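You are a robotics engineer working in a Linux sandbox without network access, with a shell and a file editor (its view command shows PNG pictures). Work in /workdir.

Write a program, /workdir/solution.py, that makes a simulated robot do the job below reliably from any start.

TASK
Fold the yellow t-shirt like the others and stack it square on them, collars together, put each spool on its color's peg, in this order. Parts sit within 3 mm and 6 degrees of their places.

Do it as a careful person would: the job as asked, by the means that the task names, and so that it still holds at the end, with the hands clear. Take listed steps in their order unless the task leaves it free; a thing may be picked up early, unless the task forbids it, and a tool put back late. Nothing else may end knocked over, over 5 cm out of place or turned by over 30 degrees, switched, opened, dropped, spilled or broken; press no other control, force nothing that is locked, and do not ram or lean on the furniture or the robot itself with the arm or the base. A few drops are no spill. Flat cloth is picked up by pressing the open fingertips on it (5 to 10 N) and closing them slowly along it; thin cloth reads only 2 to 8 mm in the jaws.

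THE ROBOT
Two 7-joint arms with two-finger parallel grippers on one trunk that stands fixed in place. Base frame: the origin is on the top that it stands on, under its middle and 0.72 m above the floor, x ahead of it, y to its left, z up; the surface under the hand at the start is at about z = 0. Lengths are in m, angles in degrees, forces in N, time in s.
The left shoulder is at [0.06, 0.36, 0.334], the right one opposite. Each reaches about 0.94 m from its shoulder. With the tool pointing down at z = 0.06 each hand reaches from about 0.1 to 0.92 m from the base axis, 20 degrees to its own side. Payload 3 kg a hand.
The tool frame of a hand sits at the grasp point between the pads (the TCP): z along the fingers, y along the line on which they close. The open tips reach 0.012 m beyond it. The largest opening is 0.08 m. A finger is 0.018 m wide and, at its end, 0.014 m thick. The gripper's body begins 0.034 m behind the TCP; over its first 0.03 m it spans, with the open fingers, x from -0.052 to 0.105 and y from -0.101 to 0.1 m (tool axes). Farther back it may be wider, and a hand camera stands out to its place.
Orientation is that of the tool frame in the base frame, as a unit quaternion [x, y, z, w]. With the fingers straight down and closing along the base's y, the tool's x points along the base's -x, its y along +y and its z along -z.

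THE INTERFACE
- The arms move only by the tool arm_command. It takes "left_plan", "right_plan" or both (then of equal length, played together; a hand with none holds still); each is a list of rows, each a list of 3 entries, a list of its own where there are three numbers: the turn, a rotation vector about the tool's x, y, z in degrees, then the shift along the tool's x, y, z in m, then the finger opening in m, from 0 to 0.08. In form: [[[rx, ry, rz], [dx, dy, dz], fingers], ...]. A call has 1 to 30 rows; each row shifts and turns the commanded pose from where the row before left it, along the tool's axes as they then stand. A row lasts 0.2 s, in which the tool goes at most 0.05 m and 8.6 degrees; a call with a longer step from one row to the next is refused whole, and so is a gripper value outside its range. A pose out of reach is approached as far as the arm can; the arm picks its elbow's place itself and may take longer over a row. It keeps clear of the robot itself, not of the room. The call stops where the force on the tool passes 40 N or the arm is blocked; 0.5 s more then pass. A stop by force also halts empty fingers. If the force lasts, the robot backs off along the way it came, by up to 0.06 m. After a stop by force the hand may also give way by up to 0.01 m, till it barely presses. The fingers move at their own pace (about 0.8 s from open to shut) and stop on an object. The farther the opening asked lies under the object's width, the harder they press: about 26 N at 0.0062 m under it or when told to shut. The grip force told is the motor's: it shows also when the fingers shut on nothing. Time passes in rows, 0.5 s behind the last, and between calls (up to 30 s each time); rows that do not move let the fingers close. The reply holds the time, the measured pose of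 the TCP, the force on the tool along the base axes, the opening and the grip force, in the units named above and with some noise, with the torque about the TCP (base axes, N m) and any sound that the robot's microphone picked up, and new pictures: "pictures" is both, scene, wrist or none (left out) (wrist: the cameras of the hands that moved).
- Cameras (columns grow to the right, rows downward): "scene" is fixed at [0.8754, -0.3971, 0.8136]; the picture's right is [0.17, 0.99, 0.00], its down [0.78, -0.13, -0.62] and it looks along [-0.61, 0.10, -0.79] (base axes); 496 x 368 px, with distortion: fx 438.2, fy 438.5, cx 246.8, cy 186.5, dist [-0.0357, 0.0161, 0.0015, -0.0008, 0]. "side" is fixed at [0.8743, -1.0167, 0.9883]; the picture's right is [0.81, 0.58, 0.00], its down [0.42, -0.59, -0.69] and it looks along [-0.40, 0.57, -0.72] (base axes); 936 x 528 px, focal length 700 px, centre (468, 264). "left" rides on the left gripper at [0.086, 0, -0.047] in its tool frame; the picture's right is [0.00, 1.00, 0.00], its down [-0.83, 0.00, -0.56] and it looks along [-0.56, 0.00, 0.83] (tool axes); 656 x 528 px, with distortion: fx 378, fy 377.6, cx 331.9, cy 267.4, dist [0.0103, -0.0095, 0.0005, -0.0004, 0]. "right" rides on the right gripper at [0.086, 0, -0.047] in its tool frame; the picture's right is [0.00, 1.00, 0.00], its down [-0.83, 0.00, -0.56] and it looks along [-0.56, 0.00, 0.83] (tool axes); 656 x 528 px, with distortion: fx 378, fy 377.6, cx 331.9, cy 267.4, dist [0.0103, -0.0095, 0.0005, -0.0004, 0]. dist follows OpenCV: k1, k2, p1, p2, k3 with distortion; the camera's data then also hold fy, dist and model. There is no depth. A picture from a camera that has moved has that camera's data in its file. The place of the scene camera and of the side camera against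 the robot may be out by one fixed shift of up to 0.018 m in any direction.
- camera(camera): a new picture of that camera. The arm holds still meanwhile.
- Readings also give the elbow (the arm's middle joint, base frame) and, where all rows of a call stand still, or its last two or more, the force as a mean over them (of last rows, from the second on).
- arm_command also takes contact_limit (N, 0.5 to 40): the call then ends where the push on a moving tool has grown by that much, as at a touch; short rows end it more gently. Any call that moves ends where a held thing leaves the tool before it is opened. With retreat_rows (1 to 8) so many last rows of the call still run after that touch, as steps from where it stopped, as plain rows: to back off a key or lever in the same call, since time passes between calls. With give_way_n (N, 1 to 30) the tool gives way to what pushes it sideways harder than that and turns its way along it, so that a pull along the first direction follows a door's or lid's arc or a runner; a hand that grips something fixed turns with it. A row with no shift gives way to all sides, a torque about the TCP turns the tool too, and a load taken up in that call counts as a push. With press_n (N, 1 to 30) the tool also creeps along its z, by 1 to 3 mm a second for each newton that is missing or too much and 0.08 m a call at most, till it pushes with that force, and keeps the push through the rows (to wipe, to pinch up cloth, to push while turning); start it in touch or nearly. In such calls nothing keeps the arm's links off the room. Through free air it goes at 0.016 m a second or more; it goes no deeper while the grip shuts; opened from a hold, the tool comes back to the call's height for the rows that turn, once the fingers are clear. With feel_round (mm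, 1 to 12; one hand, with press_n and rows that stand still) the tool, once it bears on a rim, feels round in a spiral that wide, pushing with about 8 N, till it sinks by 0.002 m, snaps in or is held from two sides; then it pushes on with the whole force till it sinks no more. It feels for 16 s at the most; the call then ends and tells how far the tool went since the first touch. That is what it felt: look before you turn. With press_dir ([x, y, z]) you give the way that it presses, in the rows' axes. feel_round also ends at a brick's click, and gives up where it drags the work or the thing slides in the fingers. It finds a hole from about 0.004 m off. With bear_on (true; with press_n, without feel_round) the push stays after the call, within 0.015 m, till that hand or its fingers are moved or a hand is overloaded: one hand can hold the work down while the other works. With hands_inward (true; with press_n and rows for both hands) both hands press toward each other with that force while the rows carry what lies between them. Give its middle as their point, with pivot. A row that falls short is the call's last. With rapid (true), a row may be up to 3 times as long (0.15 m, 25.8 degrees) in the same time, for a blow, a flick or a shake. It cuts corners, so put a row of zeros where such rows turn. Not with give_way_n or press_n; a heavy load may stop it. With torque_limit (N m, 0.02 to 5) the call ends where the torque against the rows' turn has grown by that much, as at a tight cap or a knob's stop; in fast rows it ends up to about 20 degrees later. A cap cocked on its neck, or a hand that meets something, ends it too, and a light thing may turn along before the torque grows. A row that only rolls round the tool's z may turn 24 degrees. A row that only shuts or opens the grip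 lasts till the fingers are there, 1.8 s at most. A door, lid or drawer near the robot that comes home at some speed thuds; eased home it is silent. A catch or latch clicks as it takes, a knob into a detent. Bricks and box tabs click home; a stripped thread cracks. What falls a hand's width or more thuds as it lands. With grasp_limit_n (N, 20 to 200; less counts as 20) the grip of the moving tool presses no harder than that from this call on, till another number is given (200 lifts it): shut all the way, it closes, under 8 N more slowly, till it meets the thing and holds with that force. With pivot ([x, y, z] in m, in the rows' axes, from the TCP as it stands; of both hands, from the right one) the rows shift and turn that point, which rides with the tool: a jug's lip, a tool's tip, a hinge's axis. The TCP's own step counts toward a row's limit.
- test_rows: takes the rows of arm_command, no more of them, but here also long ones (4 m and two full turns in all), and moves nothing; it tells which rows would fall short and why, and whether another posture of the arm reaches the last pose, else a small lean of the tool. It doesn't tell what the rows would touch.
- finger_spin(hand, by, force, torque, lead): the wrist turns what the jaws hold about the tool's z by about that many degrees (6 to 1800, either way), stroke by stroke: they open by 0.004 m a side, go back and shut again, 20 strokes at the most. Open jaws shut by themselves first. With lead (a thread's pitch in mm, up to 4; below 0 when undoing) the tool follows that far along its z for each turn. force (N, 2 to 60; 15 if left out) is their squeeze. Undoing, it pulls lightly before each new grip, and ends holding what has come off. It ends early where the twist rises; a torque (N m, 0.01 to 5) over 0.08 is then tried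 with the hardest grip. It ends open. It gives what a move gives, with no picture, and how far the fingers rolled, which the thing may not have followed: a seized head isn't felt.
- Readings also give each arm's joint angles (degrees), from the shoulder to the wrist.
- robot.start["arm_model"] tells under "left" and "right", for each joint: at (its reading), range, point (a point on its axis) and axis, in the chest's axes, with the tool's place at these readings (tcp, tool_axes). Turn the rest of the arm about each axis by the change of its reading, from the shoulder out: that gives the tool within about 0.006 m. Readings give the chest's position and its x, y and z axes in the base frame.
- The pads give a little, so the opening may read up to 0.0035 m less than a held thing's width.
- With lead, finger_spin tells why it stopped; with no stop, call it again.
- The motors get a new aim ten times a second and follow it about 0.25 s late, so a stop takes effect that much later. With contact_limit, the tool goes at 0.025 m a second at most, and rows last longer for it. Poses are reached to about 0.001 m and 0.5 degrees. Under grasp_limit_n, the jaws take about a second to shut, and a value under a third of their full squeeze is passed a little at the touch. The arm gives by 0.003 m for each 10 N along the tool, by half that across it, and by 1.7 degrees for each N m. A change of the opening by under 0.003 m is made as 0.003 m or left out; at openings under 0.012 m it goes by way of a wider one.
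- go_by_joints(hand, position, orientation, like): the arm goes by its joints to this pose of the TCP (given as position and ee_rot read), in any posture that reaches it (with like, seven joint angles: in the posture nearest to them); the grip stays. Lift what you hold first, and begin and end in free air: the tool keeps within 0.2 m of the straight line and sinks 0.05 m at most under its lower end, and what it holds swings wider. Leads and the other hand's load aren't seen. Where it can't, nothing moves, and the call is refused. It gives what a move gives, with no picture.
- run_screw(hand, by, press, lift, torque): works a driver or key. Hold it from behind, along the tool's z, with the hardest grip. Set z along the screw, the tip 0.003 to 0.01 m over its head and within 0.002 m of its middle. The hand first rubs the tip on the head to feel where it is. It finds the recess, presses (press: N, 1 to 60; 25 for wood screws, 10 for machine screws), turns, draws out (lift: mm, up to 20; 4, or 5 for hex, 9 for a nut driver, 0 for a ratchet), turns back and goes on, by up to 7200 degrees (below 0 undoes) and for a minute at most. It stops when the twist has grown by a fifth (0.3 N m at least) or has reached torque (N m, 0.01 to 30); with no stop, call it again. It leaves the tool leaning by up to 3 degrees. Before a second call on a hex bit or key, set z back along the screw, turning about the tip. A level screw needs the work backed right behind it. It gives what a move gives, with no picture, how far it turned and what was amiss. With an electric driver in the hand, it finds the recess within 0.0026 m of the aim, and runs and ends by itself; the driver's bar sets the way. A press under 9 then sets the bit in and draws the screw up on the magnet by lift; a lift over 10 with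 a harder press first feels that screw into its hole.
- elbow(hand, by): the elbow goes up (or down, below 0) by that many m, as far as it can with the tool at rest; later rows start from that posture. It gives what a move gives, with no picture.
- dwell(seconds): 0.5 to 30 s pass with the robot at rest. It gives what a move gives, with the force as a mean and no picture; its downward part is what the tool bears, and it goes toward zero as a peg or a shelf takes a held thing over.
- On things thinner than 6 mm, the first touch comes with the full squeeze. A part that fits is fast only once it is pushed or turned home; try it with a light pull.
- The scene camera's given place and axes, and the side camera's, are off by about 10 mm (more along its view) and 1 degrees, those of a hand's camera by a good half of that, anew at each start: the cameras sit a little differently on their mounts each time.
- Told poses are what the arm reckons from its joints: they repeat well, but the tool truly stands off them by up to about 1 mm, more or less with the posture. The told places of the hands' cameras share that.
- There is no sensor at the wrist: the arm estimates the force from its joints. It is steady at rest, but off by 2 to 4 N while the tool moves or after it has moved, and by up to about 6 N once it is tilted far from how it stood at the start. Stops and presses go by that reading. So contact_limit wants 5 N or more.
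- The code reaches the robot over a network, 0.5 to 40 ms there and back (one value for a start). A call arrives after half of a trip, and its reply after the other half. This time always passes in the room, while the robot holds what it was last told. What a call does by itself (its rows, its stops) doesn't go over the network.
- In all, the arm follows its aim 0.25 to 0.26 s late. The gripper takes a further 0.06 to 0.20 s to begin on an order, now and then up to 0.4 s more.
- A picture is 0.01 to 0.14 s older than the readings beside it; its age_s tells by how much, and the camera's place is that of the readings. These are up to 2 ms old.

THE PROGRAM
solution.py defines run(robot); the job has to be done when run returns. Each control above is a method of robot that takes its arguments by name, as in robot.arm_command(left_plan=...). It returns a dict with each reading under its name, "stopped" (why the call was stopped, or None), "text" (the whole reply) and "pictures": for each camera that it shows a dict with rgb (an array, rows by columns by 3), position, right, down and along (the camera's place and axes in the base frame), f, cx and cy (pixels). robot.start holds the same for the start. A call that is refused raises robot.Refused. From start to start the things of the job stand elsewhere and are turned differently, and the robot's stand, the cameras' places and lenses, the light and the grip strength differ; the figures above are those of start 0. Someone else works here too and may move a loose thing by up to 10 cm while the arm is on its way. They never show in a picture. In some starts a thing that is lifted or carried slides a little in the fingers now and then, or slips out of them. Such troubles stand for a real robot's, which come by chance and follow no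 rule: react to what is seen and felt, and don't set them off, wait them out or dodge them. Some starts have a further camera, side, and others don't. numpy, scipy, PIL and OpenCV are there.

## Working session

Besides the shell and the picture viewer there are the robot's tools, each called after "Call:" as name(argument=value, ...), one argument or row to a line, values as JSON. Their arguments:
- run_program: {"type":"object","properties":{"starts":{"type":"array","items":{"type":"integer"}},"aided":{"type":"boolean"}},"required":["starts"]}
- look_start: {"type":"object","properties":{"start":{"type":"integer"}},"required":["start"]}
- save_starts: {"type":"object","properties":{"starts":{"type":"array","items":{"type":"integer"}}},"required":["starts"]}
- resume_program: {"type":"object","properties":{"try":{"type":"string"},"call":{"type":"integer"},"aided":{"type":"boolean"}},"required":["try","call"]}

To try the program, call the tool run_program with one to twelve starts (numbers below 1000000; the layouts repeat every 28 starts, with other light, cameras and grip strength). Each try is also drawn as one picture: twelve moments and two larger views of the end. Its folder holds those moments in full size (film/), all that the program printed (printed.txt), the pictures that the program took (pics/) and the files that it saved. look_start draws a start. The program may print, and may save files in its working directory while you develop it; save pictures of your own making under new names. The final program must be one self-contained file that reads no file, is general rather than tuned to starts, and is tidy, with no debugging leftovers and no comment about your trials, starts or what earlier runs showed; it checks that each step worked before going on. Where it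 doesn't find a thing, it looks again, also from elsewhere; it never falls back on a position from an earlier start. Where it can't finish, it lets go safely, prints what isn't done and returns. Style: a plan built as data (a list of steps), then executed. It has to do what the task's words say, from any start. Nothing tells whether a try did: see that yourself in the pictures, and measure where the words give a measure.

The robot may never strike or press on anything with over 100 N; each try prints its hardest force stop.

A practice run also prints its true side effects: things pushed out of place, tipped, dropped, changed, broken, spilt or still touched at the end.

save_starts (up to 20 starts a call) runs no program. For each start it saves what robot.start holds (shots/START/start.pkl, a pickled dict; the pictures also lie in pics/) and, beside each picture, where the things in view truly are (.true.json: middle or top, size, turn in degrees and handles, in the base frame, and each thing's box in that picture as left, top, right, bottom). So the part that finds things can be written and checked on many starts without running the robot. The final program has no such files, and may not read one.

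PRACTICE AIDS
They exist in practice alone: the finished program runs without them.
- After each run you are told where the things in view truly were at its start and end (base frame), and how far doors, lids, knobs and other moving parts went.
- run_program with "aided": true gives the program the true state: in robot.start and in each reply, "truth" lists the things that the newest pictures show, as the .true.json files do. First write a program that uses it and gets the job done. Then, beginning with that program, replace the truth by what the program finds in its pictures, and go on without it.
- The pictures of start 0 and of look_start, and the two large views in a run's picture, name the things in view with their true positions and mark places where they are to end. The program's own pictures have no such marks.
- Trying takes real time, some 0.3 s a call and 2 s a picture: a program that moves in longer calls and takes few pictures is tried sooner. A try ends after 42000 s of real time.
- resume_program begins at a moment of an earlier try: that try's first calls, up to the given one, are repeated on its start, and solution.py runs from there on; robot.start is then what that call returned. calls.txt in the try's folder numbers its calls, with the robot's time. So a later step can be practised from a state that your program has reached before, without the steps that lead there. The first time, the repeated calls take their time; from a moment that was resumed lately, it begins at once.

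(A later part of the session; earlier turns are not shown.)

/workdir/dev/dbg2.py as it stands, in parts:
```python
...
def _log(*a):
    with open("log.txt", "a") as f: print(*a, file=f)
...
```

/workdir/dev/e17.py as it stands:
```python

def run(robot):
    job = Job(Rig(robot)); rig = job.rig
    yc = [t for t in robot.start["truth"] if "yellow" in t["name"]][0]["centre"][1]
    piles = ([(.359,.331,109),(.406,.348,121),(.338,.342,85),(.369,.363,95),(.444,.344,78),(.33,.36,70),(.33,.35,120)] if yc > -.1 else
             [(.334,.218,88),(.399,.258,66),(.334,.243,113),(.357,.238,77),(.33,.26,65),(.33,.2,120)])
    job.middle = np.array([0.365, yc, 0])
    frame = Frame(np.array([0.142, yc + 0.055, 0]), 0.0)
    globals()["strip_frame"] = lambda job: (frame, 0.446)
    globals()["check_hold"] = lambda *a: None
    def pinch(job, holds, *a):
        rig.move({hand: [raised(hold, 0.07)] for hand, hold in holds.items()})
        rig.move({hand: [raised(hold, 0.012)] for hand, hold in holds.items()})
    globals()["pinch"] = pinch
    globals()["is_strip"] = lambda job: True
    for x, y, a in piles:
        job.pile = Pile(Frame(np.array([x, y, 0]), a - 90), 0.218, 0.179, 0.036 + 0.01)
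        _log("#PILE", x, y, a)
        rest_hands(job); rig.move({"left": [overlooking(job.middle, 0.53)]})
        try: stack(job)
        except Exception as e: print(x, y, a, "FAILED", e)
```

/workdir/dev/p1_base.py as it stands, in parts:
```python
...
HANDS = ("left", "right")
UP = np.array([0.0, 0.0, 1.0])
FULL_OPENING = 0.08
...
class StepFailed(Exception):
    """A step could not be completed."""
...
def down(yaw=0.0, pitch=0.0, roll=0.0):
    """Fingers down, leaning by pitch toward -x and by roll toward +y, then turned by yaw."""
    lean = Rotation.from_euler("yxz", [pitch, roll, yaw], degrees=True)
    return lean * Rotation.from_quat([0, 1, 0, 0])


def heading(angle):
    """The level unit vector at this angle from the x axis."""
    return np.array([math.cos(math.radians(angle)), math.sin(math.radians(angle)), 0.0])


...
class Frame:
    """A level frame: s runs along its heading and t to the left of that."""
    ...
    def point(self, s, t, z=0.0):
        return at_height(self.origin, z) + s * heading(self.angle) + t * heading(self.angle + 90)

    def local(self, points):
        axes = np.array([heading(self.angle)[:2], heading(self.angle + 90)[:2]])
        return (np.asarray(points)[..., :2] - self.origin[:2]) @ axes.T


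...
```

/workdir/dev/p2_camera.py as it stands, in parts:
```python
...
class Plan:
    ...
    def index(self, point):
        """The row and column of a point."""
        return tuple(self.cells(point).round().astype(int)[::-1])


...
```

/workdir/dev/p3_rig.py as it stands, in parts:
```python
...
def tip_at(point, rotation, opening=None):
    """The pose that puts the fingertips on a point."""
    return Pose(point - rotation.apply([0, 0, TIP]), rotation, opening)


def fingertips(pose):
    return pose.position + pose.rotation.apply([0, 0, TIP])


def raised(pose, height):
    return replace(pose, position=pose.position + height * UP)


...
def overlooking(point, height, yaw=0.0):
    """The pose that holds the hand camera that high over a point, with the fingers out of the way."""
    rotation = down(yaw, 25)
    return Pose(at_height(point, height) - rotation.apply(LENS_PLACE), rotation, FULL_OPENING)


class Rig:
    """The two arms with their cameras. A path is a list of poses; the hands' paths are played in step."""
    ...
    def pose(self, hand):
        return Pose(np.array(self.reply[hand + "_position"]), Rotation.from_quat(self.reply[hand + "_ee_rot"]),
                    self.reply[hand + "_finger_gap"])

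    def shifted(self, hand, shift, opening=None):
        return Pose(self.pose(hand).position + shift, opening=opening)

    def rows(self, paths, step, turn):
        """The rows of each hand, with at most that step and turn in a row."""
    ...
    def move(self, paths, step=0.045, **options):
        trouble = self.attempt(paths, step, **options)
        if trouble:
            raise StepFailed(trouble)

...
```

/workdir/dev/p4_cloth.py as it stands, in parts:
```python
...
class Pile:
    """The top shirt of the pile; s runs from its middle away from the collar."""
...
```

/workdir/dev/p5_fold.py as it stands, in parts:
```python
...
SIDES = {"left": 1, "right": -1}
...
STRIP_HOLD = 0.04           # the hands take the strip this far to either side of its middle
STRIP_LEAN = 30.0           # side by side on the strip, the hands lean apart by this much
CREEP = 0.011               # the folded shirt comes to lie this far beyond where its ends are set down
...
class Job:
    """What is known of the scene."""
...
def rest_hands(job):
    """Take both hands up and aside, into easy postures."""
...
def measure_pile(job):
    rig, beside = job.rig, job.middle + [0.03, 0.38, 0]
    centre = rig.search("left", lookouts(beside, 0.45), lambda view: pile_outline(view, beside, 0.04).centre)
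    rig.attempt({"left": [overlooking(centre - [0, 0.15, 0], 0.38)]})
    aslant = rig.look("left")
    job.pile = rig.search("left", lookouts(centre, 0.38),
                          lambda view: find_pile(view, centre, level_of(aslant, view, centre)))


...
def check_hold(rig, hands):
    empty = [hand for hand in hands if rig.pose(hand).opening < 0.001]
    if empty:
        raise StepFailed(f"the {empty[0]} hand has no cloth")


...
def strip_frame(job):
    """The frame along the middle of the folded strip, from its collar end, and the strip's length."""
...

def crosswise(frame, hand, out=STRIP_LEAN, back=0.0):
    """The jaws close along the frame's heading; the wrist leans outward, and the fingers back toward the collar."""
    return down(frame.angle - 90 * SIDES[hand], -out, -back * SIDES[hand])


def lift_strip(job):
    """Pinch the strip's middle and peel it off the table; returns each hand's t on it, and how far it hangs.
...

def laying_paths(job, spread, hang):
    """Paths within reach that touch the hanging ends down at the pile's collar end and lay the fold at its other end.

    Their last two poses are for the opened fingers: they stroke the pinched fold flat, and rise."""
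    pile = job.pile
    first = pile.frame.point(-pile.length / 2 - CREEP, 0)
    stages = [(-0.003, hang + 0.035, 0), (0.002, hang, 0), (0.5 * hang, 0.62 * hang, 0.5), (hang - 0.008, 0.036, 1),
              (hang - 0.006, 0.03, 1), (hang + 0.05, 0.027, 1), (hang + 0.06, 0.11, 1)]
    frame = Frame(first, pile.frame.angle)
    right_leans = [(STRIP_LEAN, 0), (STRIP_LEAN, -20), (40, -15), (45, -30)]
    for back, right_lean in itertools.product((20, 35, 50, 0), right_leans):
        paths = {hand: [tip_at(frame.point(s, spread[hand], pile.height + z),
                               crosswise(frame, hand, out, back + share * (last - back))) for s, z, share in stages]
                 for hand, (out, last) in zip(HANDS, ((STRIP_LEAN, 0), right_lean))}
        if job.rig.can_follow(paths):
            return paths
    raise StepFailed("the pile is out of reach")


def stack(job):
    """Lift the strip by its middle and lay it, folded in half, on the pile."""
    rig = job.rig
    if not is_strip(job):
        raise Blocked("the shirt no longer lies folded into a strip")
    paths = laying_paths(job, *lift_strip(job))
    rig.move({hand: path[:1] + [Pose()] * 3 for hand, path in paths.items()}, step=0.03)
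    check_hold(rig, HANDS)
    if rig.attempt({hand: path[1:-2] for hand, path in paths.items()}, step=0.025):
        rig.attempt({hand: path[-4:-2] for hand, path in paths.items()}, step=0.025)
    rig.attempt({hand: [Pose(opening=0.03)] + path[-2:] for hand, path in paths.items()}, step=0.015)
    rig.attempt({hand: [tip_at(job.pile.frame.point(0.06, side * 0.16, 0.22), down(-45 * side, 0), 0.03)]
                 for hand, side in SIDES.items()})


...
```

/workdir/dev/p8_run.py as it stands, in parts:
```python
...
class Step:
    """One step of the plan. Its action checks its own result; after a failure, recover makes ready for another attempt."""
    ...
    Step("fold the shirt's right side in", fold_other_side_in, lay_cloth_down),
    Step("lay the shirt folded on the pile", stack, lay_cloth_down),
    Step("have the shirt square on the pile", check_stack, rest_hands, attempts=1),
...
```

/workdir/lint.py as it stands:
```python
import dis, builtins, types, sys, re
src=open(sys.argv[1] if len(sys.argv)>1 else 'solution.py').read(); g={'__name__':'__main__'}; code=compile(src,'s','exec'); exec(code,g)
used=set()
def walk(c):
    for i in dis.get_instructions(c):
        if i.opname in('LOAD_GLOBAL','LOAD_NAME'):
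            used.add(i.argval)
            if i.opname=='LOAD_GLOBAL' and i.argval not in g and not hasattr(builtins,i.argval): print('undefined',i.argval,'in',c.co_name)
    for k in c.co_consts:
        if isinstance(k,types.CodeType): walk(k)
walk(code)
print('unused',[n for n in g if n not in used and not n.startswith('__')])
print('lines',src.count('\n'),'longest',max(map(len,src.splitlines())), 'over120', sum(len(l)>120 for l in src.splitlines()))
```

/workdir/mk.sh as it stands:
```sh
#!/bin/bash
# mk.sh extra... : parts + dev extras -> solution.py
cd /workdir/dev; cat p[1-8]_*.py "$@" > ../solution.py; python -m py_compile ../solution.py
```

Call:
run_program(
  starts=[11,13],
  aided=true,
)

```text
start 11: the program ran to its end; ended at 223 s after 132 calls; force stops 0; side effects: none; picture: runs/026_start11/film.png
truly, at the start (base frame, m): yellow t-shirt middle [0.356, -0.055, 0.002], its own corners (two of the hem, then the upper outer ends) [[0.587, 0.112, 0.002], [0.588, -0.221, 0.002], [0.241, -0.307, 0.003], [0.241, 0.197, 0.003]], the middle of its top edge [0.153, -0.055, 0.002], 100% lying open; red darning spool middle [0.533, -0.512, 0.022], turned 157.0 degrees; green darning spool middle [0.453, -0.437, 0.022], turned -174.0 degrees; white darning spool middle [0.396, -0.436, 0.022], turned -58.0 degrees; blue darning spool middle [0.542, -0.345, 0.022], turned -69.0 degrees; orange darning spool middle [0.506, -0.435, 0.022], turned 170.0 degrees; purple darning spool middle [0.348, -0.568, 0.022], turned 56.0 degrees; spool peg board middle [0.28, -0.44, 0.029], turned 90.0 degrees
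truly, at the end (base frame, m): yellow t-shirt middle [0.356, -0.055, 0.002], its own corners (two of the hem, then the upper outer ends) [[0.587, 0.112, 0.002], [0.588, -0.221, 0.002], [0.241, -0.307, 0.003], [0.241, 0.197, 0.003]], the middle of its top edge [0.153, -0.055, 0.002], 100% lying open; red darning spool middle [0.533, -0.512, 0.022], turned 157.0 degrees; green darning spool middle [0.453, -0.437, 0.022], turned -174.0 degrees; white darning spool middle [0.396, -0.436, 0.022], turned -58.0 degrees; blue darning spool middle [0.542, -0.345, 0.022], turned -69.0 degrees; orange darning spool middle [0.506, -0.435, 0.022], turned 170.0 degrees; purple darning spool middle [0.348, -0.568, 0.022], turned 56.0 degrees; folded blue t-shirt middle [0.338, 0.342, 0.031], turned 85.0 degrees; folded green t-shirt middle [0.34, 0.355, 0.01], turned 82.0 degrees
0.33 0.35 120 FAILED the pile is out of reach

start 13: the program ran to its end; ended at 196 s after 122 calls; force stops 0; side effects: none; picture: runs/026_start13/film.png
truly, at the start (base frame, m): yellow t-shirt middle [0.356, -0.155, 0.002], its own corners (two of the hem, then the upper outer ends) [[0.587, 0.012, 0.002], [0.588, -0.321, 0.002], [0.241, -0.407, 0.003], [0.241, 0.097, 0.003]], the middle of its top edge [0.153, -0.155, 0.002], 100% lying open; red darning spool middle [0.498, -0.409, 0.022], turned 47.0 degrees; green darning spool middle [0.382, -0.528, 0.022], turned 101.0 degrees; white darning spool middle [0.49, -0.603, 0.022], turned -109.0 degrees; blue darning spool middle [0.436, -0.626, 0.022], turned 173.0 degrees; orange darning spool middle [0.563, -0.408, 0.022], turned -101.0 degrees; purple darning spool middle [0.361, -0.408, 0.022], turned 109.0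 degrees; spool peg board middle [0.28, -0.54, 0.029], turned 90.0 degrees
truly, at the end (base frame, m): yellow t-shirt middle [0.356, -0.155, 0.002], its own corners (two of the hem, then the upper outer ends) [[0.587, 0.012, 0.002], [0.588, -0.321, 0.002], [0.241, -0.407, 0.003], [0.241, 0.097, 0.003]], the middle of its top edge [0.153, -0.155, 0.002], 100% lying open; red darning spool middle [0.498, -0.409, 0.022], turned 47.0 degrees; green darning spool middle [0.382, -0.528, 0.022], turned 101.0 degrees; white darning spool middle [0.49, -0.603, 0.022], turned -109.0 degrees; blue darning spool middle [0.436, -0.626, 0.022], turned 173.0 degrees; orange darning spool middle [0.563, -0.408, 0.022], turned -101.0 degrees; purple darning spool middle [0.361, -0.408, 0.022], turned 109.0 degrees; folded blue t-shirt middle [0.334, 0.218, 0.031], turned 88.0 degrees; folded green t-shirt middle [0.336, 0.229, 0.01], turned 85.0 degrees
0.334 0.243 113 FAILED the pile is out of reach
0.33 0.2 120 FAILED the pile is out of reach
```

```bash
cd /workdir; for s in 11 13; do grep -E "^#PILE|^t=" runs/026_start$s/log.txt | sed -E 's/F=\[[^]]*\] gap=[0-9.]+ g=-?[0-9]+//g; s/ v0 \{\}//' | grep -E "PILE|l \[.* r \[" | awk -v s=$s '/PILE/{n++} n<=2 || /PILE/ || !/None/' | cut -c1-190; done
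```

```text
#PILE 0.359 0.331 109
t=1.3 None | l [ 0.577  -0.112   0.2667]  q=41,30,1,86,-1,64,43 r [ 0.3468 -0.4405  0.2891]  q=4,-47,-20,164,-17,62,-2
t=12.7 None | l [0.3622 0.2073 0.1808]  q=31,-22,-11,169,50,32,-113 r [ 0.3641 -0.2056  0.18  ]  q=68,-36,-62,172,-4,21,-77
t=14.4 None | l [0.366  0.046  0.0942]  q=49,10,-2,148,95,20,-133 r [ 0.3661 -0.0453  0.0964]  q=150,-31,-113,158,14,-8,-75
t=15.5 None | l [0.3652 0.0465 0.0371]  q=49,21,-2,143,108,21,-148 r [ 0.3645 -0.0463  0.036 ]  q=163,-41,-128,155,13,-17,-80
t=16.4 None | l [0.3651 0.0465 0.066 ]  q=48,16,-1,146,101,20,-141 r [ 0.3648 -0.0472  0.0653]  q=158,-36,-122,157,14,-13,-77
t=18.9 None | l [0.2694 0.048  0.2748]  q=43,-29,1,160,48,51,-72 r [ 0.2684 -0.0466  0.274 ]  q=89,-41,-47,163,8,36,-44
t=22.7 None | l [0.2331 0.3362 0.2719]  q=-14,-49,-12,171,21,91,-86 r [0.2647 0.2487 0.2742]  q=79,24,-22,102,57,74,-66
t=26.5 None | l [0.3974 0.393  0.0867]  q=8,2,-19,161,70,33,-148 r [0.4278 0.3056 0.0869]  q=75,52,-22,84,65,42,-94
t=30.0 None | l [0.4604 0.4156 0.1666]  q=5,-5,-21,153,47,40,-126 r [0.4917 0.3262 0.1666]  q=70,55,-26,68,58,54,-84
t=32.5 None | l [0.3631 0.5023 0.2316]  q=-21,-30,-4,164,-2,45,-68 r [0.4679 0.1997 0.2319]  q=95,44,-54,88,37,67,-12
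#PILE 0.406 0.348 121
t=34.0 None | l [0.3633 0.5022 0.2315]  q=-21,-30,-4,164,-2,45,-68 r [0.4686 0.1991 0.2318]  q=94,44,-54,88,37,67,-12
t=48.8 None | l [0.3638 0.2056 0.1783]  q=30,-21,-10,169,53,32,-115 r [ 0.3654 -0.2057  0.1803]  q=68,-36,-62,172,-4,21,-77
t=50.6 None | l [0.3651 0.0461 0.0947]  q=47,10,0,148,93,20,-132 r [ 0.3657 -0.0467  0.0944]  q=151,-30,-114,158,15,-8,-75
t=51.5 None | l [0.3647 0.0454 0.0363]  q=47,21,0,142,108,21,-148 r [ 0.365  -0.0461  0.0361]  q=163,-41,-128,155,13,-16,-80
t=52.4 None | l [0.3652 0.0469 0.0664]  q=46,16,1,146,101,20,-140 r [ 0.3647 -0.0465  0.0659]  q=158,-35,-122,157,14,-12,-77
t=54.9 None | l [0.2684 0.0477 0.2735]  q=42,-29,3,160,49,51,-73 r [ 0.2681 -0.0467  0.2741]  q=89,-41,-47,164,8,36,-44
t=58.8 None | l [0.2802 0.326  0.274 ]  q=-44,-62,24,173,48,93,-99 r [0.3277 0.2467 0.2736]  q=78,27,-24,95,49,73,-81
t=61.9 None | l [0.4302 0.4181 0.0864]  q=-109,-42,99,156,96,67,-145 r [0.4763 0.3349 0.0854]  q=70,58,-16,75,66,30,-115
t=65.2 None | l [0.4871 0.4513 0.1675]  q=-108,-42,87,146,83,73,-136 r [0.5316 0.37   0.1665]  q=67,65,-24,54,59,44,-101
t=67.9 None | l [0.3753 0.5163 0.2317]  q=-86,-50,62,157,50,63,-109 r [0.5416 0.2414 0.2316]  q=77,59,-49,57,41,79,-9
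#PILE 0.338 0.342 85
#PILE 0.369 0.363 95
#PILE 0.444 0.344 78
#PILE 0.33 0.36 70
#PILE 0.33 0.35 120
#PILE 0.334 0.218 88
t=0.8 None | l [ 0.5787 -0.0145  0.3515]  q=32,15,4,95,-1,69,37 r [ 0.4391 -0.4821  0.3527]  q=-16,-27,-1,143,-0,64,-17
t=11.6 None | l [0.3637 0.1054 0.1786]  q=39,-12,0,161,67,25,-111 r [ 0.3641 -0.3066  0.1799]  q=35,-31,-42,172,16,35,-107
t=13.9 None | l [ 0.3645 -0.0541  0.0941]  q=27,21,31,136,84,7,-119 r [ 0.3652 -0.1463  0.0949]  q=104,9,-70,158,91,32,-140
t=15.9 None | l [ 0.3655 -0.0544  0.0372]  q=2,45,53,139,45,-16,-97 r [ 0.3647 -0.1457  0.0364]  q=94,29,-57,154,108,48,-149
t=16.8 None | l [ 0.3654 -0.0542  0.0668]  q=1,38,54,141,46,-11,-95 r [ 0.3642 -0.1452  0.0666]  q=99,20,-63,156,101,41,-145
t=20.1 None | l [ 0.2704 -0.0542  0.2743]  q=-9,-28,60,145,71,62,-78 r [ 0.2681 -0.1463  0.2736]  q=52,-47,-26,170,20,54,-64
t=23.6 None | l [0.2177 0.2675 0.2724]  q=-18,-48,15,169,34,99,-100 r [0.2157 0.1774 0.2728]  q=86,2,-21,131,64,47,-59
t=27.4 None | l [0.3927 0.2627 0.0874]  q=-13,3,24,160,68,30,-145 r [0.3888 0.1702 0.0856]  q=80,34,-21,117,85,22,-101
t=30.8 None | l [0.4582 0.2596 0.1668]  q=-13,-4,20,152,52,42,-128 r [0.4551 0.1685 0.1665]  q=79,29,-28,114,68,31,-88
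t=32.8 None | l [0.3993 0.3765 0.231 ]  q=-32,-32,32,163,22,48,-65 r [0.3883 0.0564 0.2314]  q=119,12,-68,129,15,48,-4
#PILE 0.399 0.258 66
t=33.5 None | l [0.3996 0.3763 0.2309]  q=-32,-32,32,163,22,48,-65 r [0.3881 0.0566 0.2313]  q=119,12,-68,129,15,48,-4
t=49.4 None | l [0.3653 0.1055 0.1794]  q=38,-12,1,161,66,26,-111 r [ 0.3653 -0.3057  0.1804]  q=35,-31,-42,172,17,34,-107
t=51.6 None | l [ 0.3641 -0.0537  0.094 ]  q=28,21,30,136,85,7,-120 r [ 0.3664 -0.1456  0.0965]  q=98,6,-64,158,90,30,-139
t=54.3 None | l [ 0.365  -0.0544  0.0368]  q=1,46,54,138,52,-16,-104 r [ 0.3641 -0.1454  0.0354]  q=90,26,-53,154,107,45,-150
t=55.2 None | l [ 0.3645 -0.0547  0.0664]  q=1,38,55,140,54,-11,-102 r [ 0.3632 -0.1456  0.0654]  q=93,18,-58,156,100,38,-146
t=57.9 None | l [ 0.2678 -0.0546  0.2739]  q=-6,-27,58,146,70,60,-78 r [ 0.269  -0.1465  0.2744]  q=51,-47,-26,170,22,54,-64
t=61.8 None | l [0.3074 0.3478 0.274 ]  q=-25,-30,15,155,20,89,-129 r [0.2701 0.2645 0.2747]  q=85,14,-13,119,51,22,-32
t=65.0 None | l [0.4695 0.2756 0.0862]  q=-18,14,21,144,37,40,-142 r [0.4329 0.1939 0.0858]  q=68,38,-6,110,72,5,-72
t=68.7 None | l [0.5296 0.25   0.1675]  q=-16,10,21,133,32,52,-132 r [0.4929 0.1658 0.1664]  q=69,29,-17,113,56,15,-61
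t=71.2 None | l [0.5191 0.3795 0.2319]  q=-20,-7,18,143,3,44,-50 r [0.3891 0.0875 0.2323]  q=103,13,-50,123,13,49,-1
#PILE 0.334 0.243 113
#PILE 0.357 0.238 77
#PILE 0.33 0.26 65
#PILE 0.33 0.2 120
```

```bash
cd /workdir/dev; cat > e18.py <<'E'

def run(robot):
    import re
    job = Job(Rig(robot)); rig = job.rig
    yc = [t for t in robot.start["truth"] if "yellow" in t["name"]][0]["centre"][1]
    piles = ([(.359,.331,109),(.406,.348,121),(.338,.342,85),(.369,.363,95),(.444,.344,78),(.453,.335,88),(.33,.35,120)] if yc > -.1 else
             [(.334,.218,88),(.399,.258,66),(.334,.243,113),(.357,.238,77),(.33,.2,120)])
    job.middle = np.array([0.365, yc, 0])
    frame = Frame(np.array([0.142, yc + 0.055, 0]), 0.0)
    globals()["strip_frame"] = lambda job: (frame, 0.446)
    globals()["check_hold"] = lambda *a: None
    def pinch(job, holds, *a):
        rig.move({hand: [raised(hold, 0.07)] for hand, hold in holds.items()})
        rig.move({hand: [raised(hold, 0.012)] for hand, hold in holds.items()})
    globals()["pinch"] = pinch
    job.pile = Pile(frame, 0.218, 0.179, 0.036)
    rest_hands(job); rig.move({"left": [overlooking(job.middle, 0.53)]})
    spread, hang = lift_strip(job)
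    stages = [(-0.003, hang + 0.035, 0), (0.002, hang, 0), (0.5 * hang, 0.62 * hang, 0.5), (hang - 0.008, 0.036, 1),
              (hang - 0.006, 0.03, 1), (hang + 0.05, 0.027, 1), (hang + 0.06, 0.11, 1)]
    for x, y, a in piles:
        f = Frame(np.array([x, y, 0]), a - 90); f = Frame(f.point(-0.109 - CREEP, 0), f.angle)
        _log("#PILE", x, y, a)
        for twist, outs in itertools.product((0, -12, -24), ((30, 30), (18, 42))):
            row = []
            for back in (20, 35, 50, 65):
                paths = {hand: [tip_at(f.point(s, spread[hand], 0.036 + z), crosswise(Frame(f.origin, f.angle + twist * (1 - share)), hand, out + share * (30 - out), back * (1 - share))) for s, z, share in stages] for hand, out in zip(HANDS, outs)}
                plans = rig.rows(paths, step=0.3, turn=45.0)
                text = robot.test_rows(**{hand + "_plan": rows for hand, rows in plans.items()})["text"]
                row.append("ok" if "fall short" not in text else "X")
                if row[-1] == "X": _log("  why", twist, outs, back, text.replace("\n", " ")[:330])
            _log("R", twist, outs, row)
E
cd ..; ./mk.sh dbg2.py e18.py
```

```text
(no output)
```

Call:
run_program(
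  starts=[11,13],
  aided=true,
)

```text
start 11: the program ran to its end; ended at 20 s after 179 calls; force stops 0; side effects: none; picture: runs/027_start11/film.png
truly, at the start (base frame, m): yellow t-shirt middle [0.356, -0.055, 0.002], its own corners (two of the hem, then the upper outer ends) [[0.587, 0.112, 0.002], [0.588, -0.221, 0.002], [0.241, -0.307, 0.003], [0.241, 0.197, 0.003]], the middle of its top edge [0.153, -0.055, 0.002], 100% lying open; red darning spool middle [0.533, -0.512, 0.022], turned 157.0 degrees; green darning spool middle [0.453, -0.437, 0.022], turned -174.0 degrees; white darning spool middle [0.396, -0.436, 0.022], turned -58.0 degrees; blue darning spool middle [0.542, -0.345, 0.022], turned -69.0 degrees; orange darning spool middle [0.506, -0.435, 0.022], turned 170.0 degrees; purple darning spool middle [0.348, -0.568, 0.022], turned 56.0 degrees; spool peg board middle [0.28, -0.44, 0.029], turned 90.0 degrees
truly, at the end (base frame, m): yellow t-shirt middle [0.356, -0.055, 0.002], its own corners (two of the hem, then the upper outer ends) [[0.587, 0.112, 0.002], [0.588, -0.221, 0.002], [0.241, -0.307, 0.003], [0.241, 0.197, 0.003]], the middle of its top edge [0.153, -0.055, 0.002], 100% lying open; red darning spool middle [0.533, -0.512, 0.022], turned 157.0 degrees; green darning spool middle [0.453, -0.437, 0.022], turned -174.0 degrees; white darning spool middle [0.396, -0.436, 0.022], turned -58.0 degrees; blue darning spool middle [0.542, -0.345, 0.022], turned -69.0 degrees; orange darning spool middle [0.506, -0.435, 0.022], turned 170.0 degrees; purple darning spool middle [0.348, -0.568, 0.022], turned 56.0 degrees; folded blue t-shirt middle [0.338, 0.342, 0.031], turned 85.0 degrees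; folded green t-shirt middle [0.34, 0.355, 0.01], turned 82.0 degrees

start 13: the program ran to its end; ended at 24 s after 131 calls; force stops 0; side effects: none; picture: runs/027_start13/film.png
truly, at the start (base frame, m): yellow t-shirt middle [0.356, -0.155, 0.002], its own corners (two of the hem, then the upper outer ends) [[0.587, 0.012, 0.002], [0.588, -0.321, 0.002], [0.241, -0.407, 0.003], [0.241, 0.097, 0.003]], the middle of its top edge [0.153, -0.155, 0.002], 100% lying open; red darning spool middle [0.498, -0.409, 0.022], turned 47.0 degrees; green darning spool middle [0.382, -0.528, 0.022], turned 101.0 degrees; white darning spool middle [0.49, -0.603, 0.022], turned -109.0 degrees; blue darning spool middle [0.436, -0.626, 0.022], turned 173.0 degrees; orange darning spool middle [0.563, -0.408, 0.022], turned -101.0 degrees; purple darning spool middle [0.361, -0.408, 0.022], turned 109.0 degrees; spool peg board middle [0.28, -0.54, 0.029], turned 90.0 degrees
truly, at the end (base frame, m): yellow t-shirt middle [0.356, -0.155, 0.002], its own corners (two of the hem, then the upper outer ends) [[0.587, 0.012, 0.002], [0.588, -0.321, 0.002], [0.241, -0.407, 0.003], [0.241, 0.097, 0.003]], the middle of its top edge [0.153, -0.155, 0.002], 100% lying open; red darning spool middle [0.498, -0.409, 0.022], turned 47.0 degrees; green darning spool middle [0.382, -0.528, 0.022], turned 101.0 degrees; white darning spool middle [0.49, -0.603, 0.022], turned -109.0 degrees; blue darning spool middle [0.436, -0.626, 0.022], turned 173.0 degrees; orange darning spool middle [0.563, -0.408, 0.022], turned -101.0 degrees; purple darning spool middle [0.361, -0.408, 0.022], turned 109.0 degrees; folded blue t-shirt middle [0.334, 0.218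, 0.031], turned 88.0 degrees; folded green t-shirt middle [0.336, 0.229, 0.01], turned 85.0 degrees
```

```bash
cd /workdir; for s in 11 13; do grep -E "^#PILE|^R" runs/027_start$s/log.txt | tr -d "'[]," | awk '/PILE/{printf "\n%s %s %s: ",$2,$3,$4} /^R/{printf "| %s/%s %s%s%s%s ",$2,$3,substr($5,1,1),substr($6,1,1),substr($7,1,1),substr($8,1,1)}'; done; echo; awk '/#PILE 0.334 0.243/{f=1} /#PILE 0.357/{f=0} f' runs/027_start13/log.txt | grep why | head -9 | cut -c1-330
```

```text
0.359 0.331 109: | 0/(30 Xooo | 0/(18 Xooo | -12/(30 Xooo | -12/(18 Xooo | -24/(30 oooo | -24/(18 oooo 
0.406 0.348 121: | 0/(30 XXXX | 0/(18 XXXX | -12/(30 XXXX | -12/(18 XXXX | -24/(30 XXXX | -24/(18 XXXX 
0.338 0.342 85: | 0/(30 Xooo | 0/(18 oooo | -12/(30 oooo | -12/(18 oooo | -24/(30 oooo | -24/(18 oooo 
0.369 0.363 95: | 0/(30 oooo | 0/(18 oooo | -12/(30 oooo | -12/(18 oooo | -24/(30 oooo | -24/(18 oooo 
0.444 0.344 78: | 0/(30 oooo | 0/(18 oooo | -12/(30 oooo | -12/(18 oooo | -24/(30 oooo | -24/(18 oooo 
0.453 0.335 88: | 0/(30 oooo | 0/(18 oooo | -12/(30 oooo | -12/(18 oooo | -24/(30 oooo | -24/(18 oooo 
0.33 0.35 120: | 0/(30 XXXo | 0/(18 XXoo | -12/(30 XXoo | -12/(18 XXoo | -24/(30 Xooo | -24/(18 Xooo 
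0.334 0.218 88: | 0/(30 Xooo | 0/(18 Xooo | -12/(30 oooo | -12/(18 oooo | -24/(30 oooo | -24/(18 oooo 
0.399 0.258 66: | 0/(30 oooo | 0/(18 oooo | -12/(30 oooo | -12/(18 oooo | -24/(30 oooo | -24/(18 oooo 
0.334 0.243 113: | 0/(30 XXXo | 0/(18 XXoo | -12/(30 XXoo | -12/(18 Xooo | -24/(30 Xooo | -24/(18 Xooo 
0.357 0.238 77: | 0/(30 oooo | 0/(18 oooo | -12/(30 oooo | -12/(18 oooo | -24/(30 oooo | -24/(18 oooo 
0.33 0.2 120: | 0/(30 XXXo | 0/(18 XXXX | -12/(30 XXXo | -12/(18 XXXX | -24/(30 XXoo | -24/(18 XXXX 
  why 0 (30, 30) 20 left hand would fall short: row 2, 3, 4, 5, 6, 7, 8 (row 2: joint 4 at its end (1 is at the shoulder); short by 0.119 m and 9.0 degrees; another posture of the arm reaches the last pose) right hand would fall short: row 4, 5, 6, 7, 8 (row 4: joint 1, 2 at its end (1 is at the shoulder); short by 0.013 m and 1
  why 0 (30, 30) 35 left hand would fall short: row 2, 3, 4, 5, 6 (row 2: the arm would meet the robot's body; short by 0.069 m and 6.0 degrees; another posture of the arm reaches the last pose)
  why 0 (30, 30) 50 left hand would fall short: row 2, 3, 4 (row 2: the arm would meet the robot's body; short by 0.005 m and 1.0 degrees; another posture of the arm reaches the last pose)
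  why 0 (18, 42) 20 left hand would fall short: row 2, 3, 4, 5, 6, 7, 8 (row 2: joint 2, 4 at its end (1 is at the shoulder); short by 0.038 m and 3.0 degrees; another posture of the arm reaches the last pose)
  why 0 (18, 42) 35 left hand would fall short: row 3, 4, 5, 6 (row 3: the arm would meet the robot's body; short by 0.029 m and 0.0 degrees; another posture of the arm reaches the last pose)
  why -12 (30, 30) 20 left hand would fall short: row 2, 3, 4, 5, 6 (row 2: joint 2, 4 at its end (1 is at the shoulder); short by 0.063 m and 2.0 degrees; another posture of the arm reaches the last pose)
  why -12 (30, 30) 35 left hand would fall short: row 2, 3, 4, 5, 6 (row 2: the arm would meet the robot's body; short by 0.02 m and 1.0 degrees; another posture of the arm reaches the last pose)
  why -12 (18, 42) 20 left hand would fall short: row 1, 2, 3, 4, 5, 6 (row 1: the arm would meet the robot's body; short by 0.023 m and 1.0 degrees; another posture of the arm reaches the last pose)
  why -24 (30, 30) 20 left hand would fall short: row 2, 3, 4, 5, 6 (row 2: the arm would meet the robot's body; short by 0.04 m and 0.0 degrees; another posture of the arm reaches the last pose)
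```

```bash
cd /workdir/dev; python - <<'E'
def sub(f,a,b):
    s=open(f).read(); assert s.count(a)==1,(f,a,s.count(a)); open(f,'w').write(s.replace(a,b))
s=open('p5_fold.py').read()
a=s.index('def crosswise'); b=s.index('def stack(')
s=s[:a]+'''def crosswise(angle, hand, out=STRIP_LEAN, back=0.0):
    """The jaws close along that heading; the wrist leans outward, and the fingers back toward the collar."""
    return down(angle - 90 * SIDES[hand], -out, -back * SIDES[hand])


def lift_strip(job):
    """Pinch the strip's middle and peel it off the table; returns how far it hangs below the fingertips.

    The jaws begin wide open, so that they gather the sleeves' lower edges too and these cannot swing out."""
    def over(hand, s, t, z, back=0.0, opening=None):
        return tip_at(frame.point(s, SIDES[hand] * t, z), crosswise(frame.angle, hand, back=back), opening)

    rig, (frame, length) = job.rig, strip_frame(job)
    middle, hang, leftward = length / 2, (length - FULL_OPENING) / 2, heading(frame.angle + 90)
    rig.move({hand: [over(hand, middle, 0.2, 0.17)] for hand in HANDS})
    holds = {hand: over(hand, middle, STRIP_HOLD, 0.014, opening=FULL_OPENING) for hand in HANDS}
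    pinch(job, holds, 8, np.zeros(3), {hand: 0.008 * side * leftward for hand, side in SIDES.items()})
    rig.move({hand: [rig.shifted(hand, 0.03 * UP)] for hand in HANDS}, step=0.02)
    check_hold(rig, HANDS)
    spread = {hand: abs(frame.local(fingertips(rig.pose(hand)))[1]) + 0.002 for hand in HANDS}
    rise = [(0.3, 0.5 * hang), (0.9, 0.9 * hang), (1.0, job.pile.height + hang + 0.035)]
    rig.move({hand: [over(hand, middle - 0.1 * share, spread[hand], z, 20 * share) for share, z in rise]
              for hand in HANDS}, step=0.03)
    return spread, hang


def laying_paths(job, spread, hang):
    """Paths within reach that touch the hanging ends down at the pile's collar end and lay the fold at its other end.

    Their last two poses are for the opened fingers: they stroke the pinched fold flat, and rise. The hands lean and
    twist only as much as they must: at first to keep off the left shoulder, at last for the right arm's reach."""
    def path(hand, out, last_back):
        return [tip_at(pile.frame.point(first + s, SIDES[hand] * spread[hand], pile.height + z),
                       crosswise(pile.frame.angle + (1 - share) * twist, hand, out, back + share * (last_back - back)))
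                for s, z, share in stages]

    pile, first = job.pile, -job.pile.length / 2 - CREEP
    stages = [(-0.003, hang + 0.035, 0), (0.002, hang, 0), (0.5 * hang, 0.62 * hang, 0.5), (hang - 0.008, 0.036, 1),
              (hang - 0.006, 0.03, 1), (hang + 0.05, 0.027, 1), (hang + 0.06, 0.11, 1)]
    beginnings = [(20, 0), (35, 0), (35, -24), (50, -24), (65, -24), (0, 0)]
    right_leans = [(STRIP_LEAN, 0), (STRIP_LEAN, -20), (40, -15), (45, -30)]
    for (back, twist), right_lean in itertools.product(beginnings, right_leans):
        paths = {"left": path("left", STRIP_LEAN, 0), "right": path("right", *right_lean)}
        if job.rig.can_follow(paths):
            return paths
    raise StepFailed("the pile is out of reach")


'''+s[b:]
s=s.replace("returns how far it hangs below the fingertips.","returns how far out each hand holds it, and its hang.")
open('p5_fold.py','w').write(s)
sub('p5_fold.py','''    rig, beside = job.rig, job.middle + [0.03, 0.38, 0]
''','''    rig, beside, job.outline = job.rig, job.middle + [0.03, 0.38, 0], None
''')
sub('p8_run.py','''    Step("lay the shirt folded''','''    Step("measure the pile again", measure_pile, rest_hands),
    Step("lay the shirt folded''')
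s=open('dbg2.py').read()
if 'laying_paths' not in s:
    s+='''_can = Rig.can_follow
def can_follow(self, paths):
    ok = _can(self, paths)
    if len(paths) == 2: _log("#CAN", ok)
    return ok
Rig.can_follow = can_follow
'''
    open('dbg2.py','w').write(s)
E
cd ..; ./mk.sh dbg2.py; python lint.py | tail -5
```

```text
unused ['run']
lines 1377 longest 349 over120 17
```

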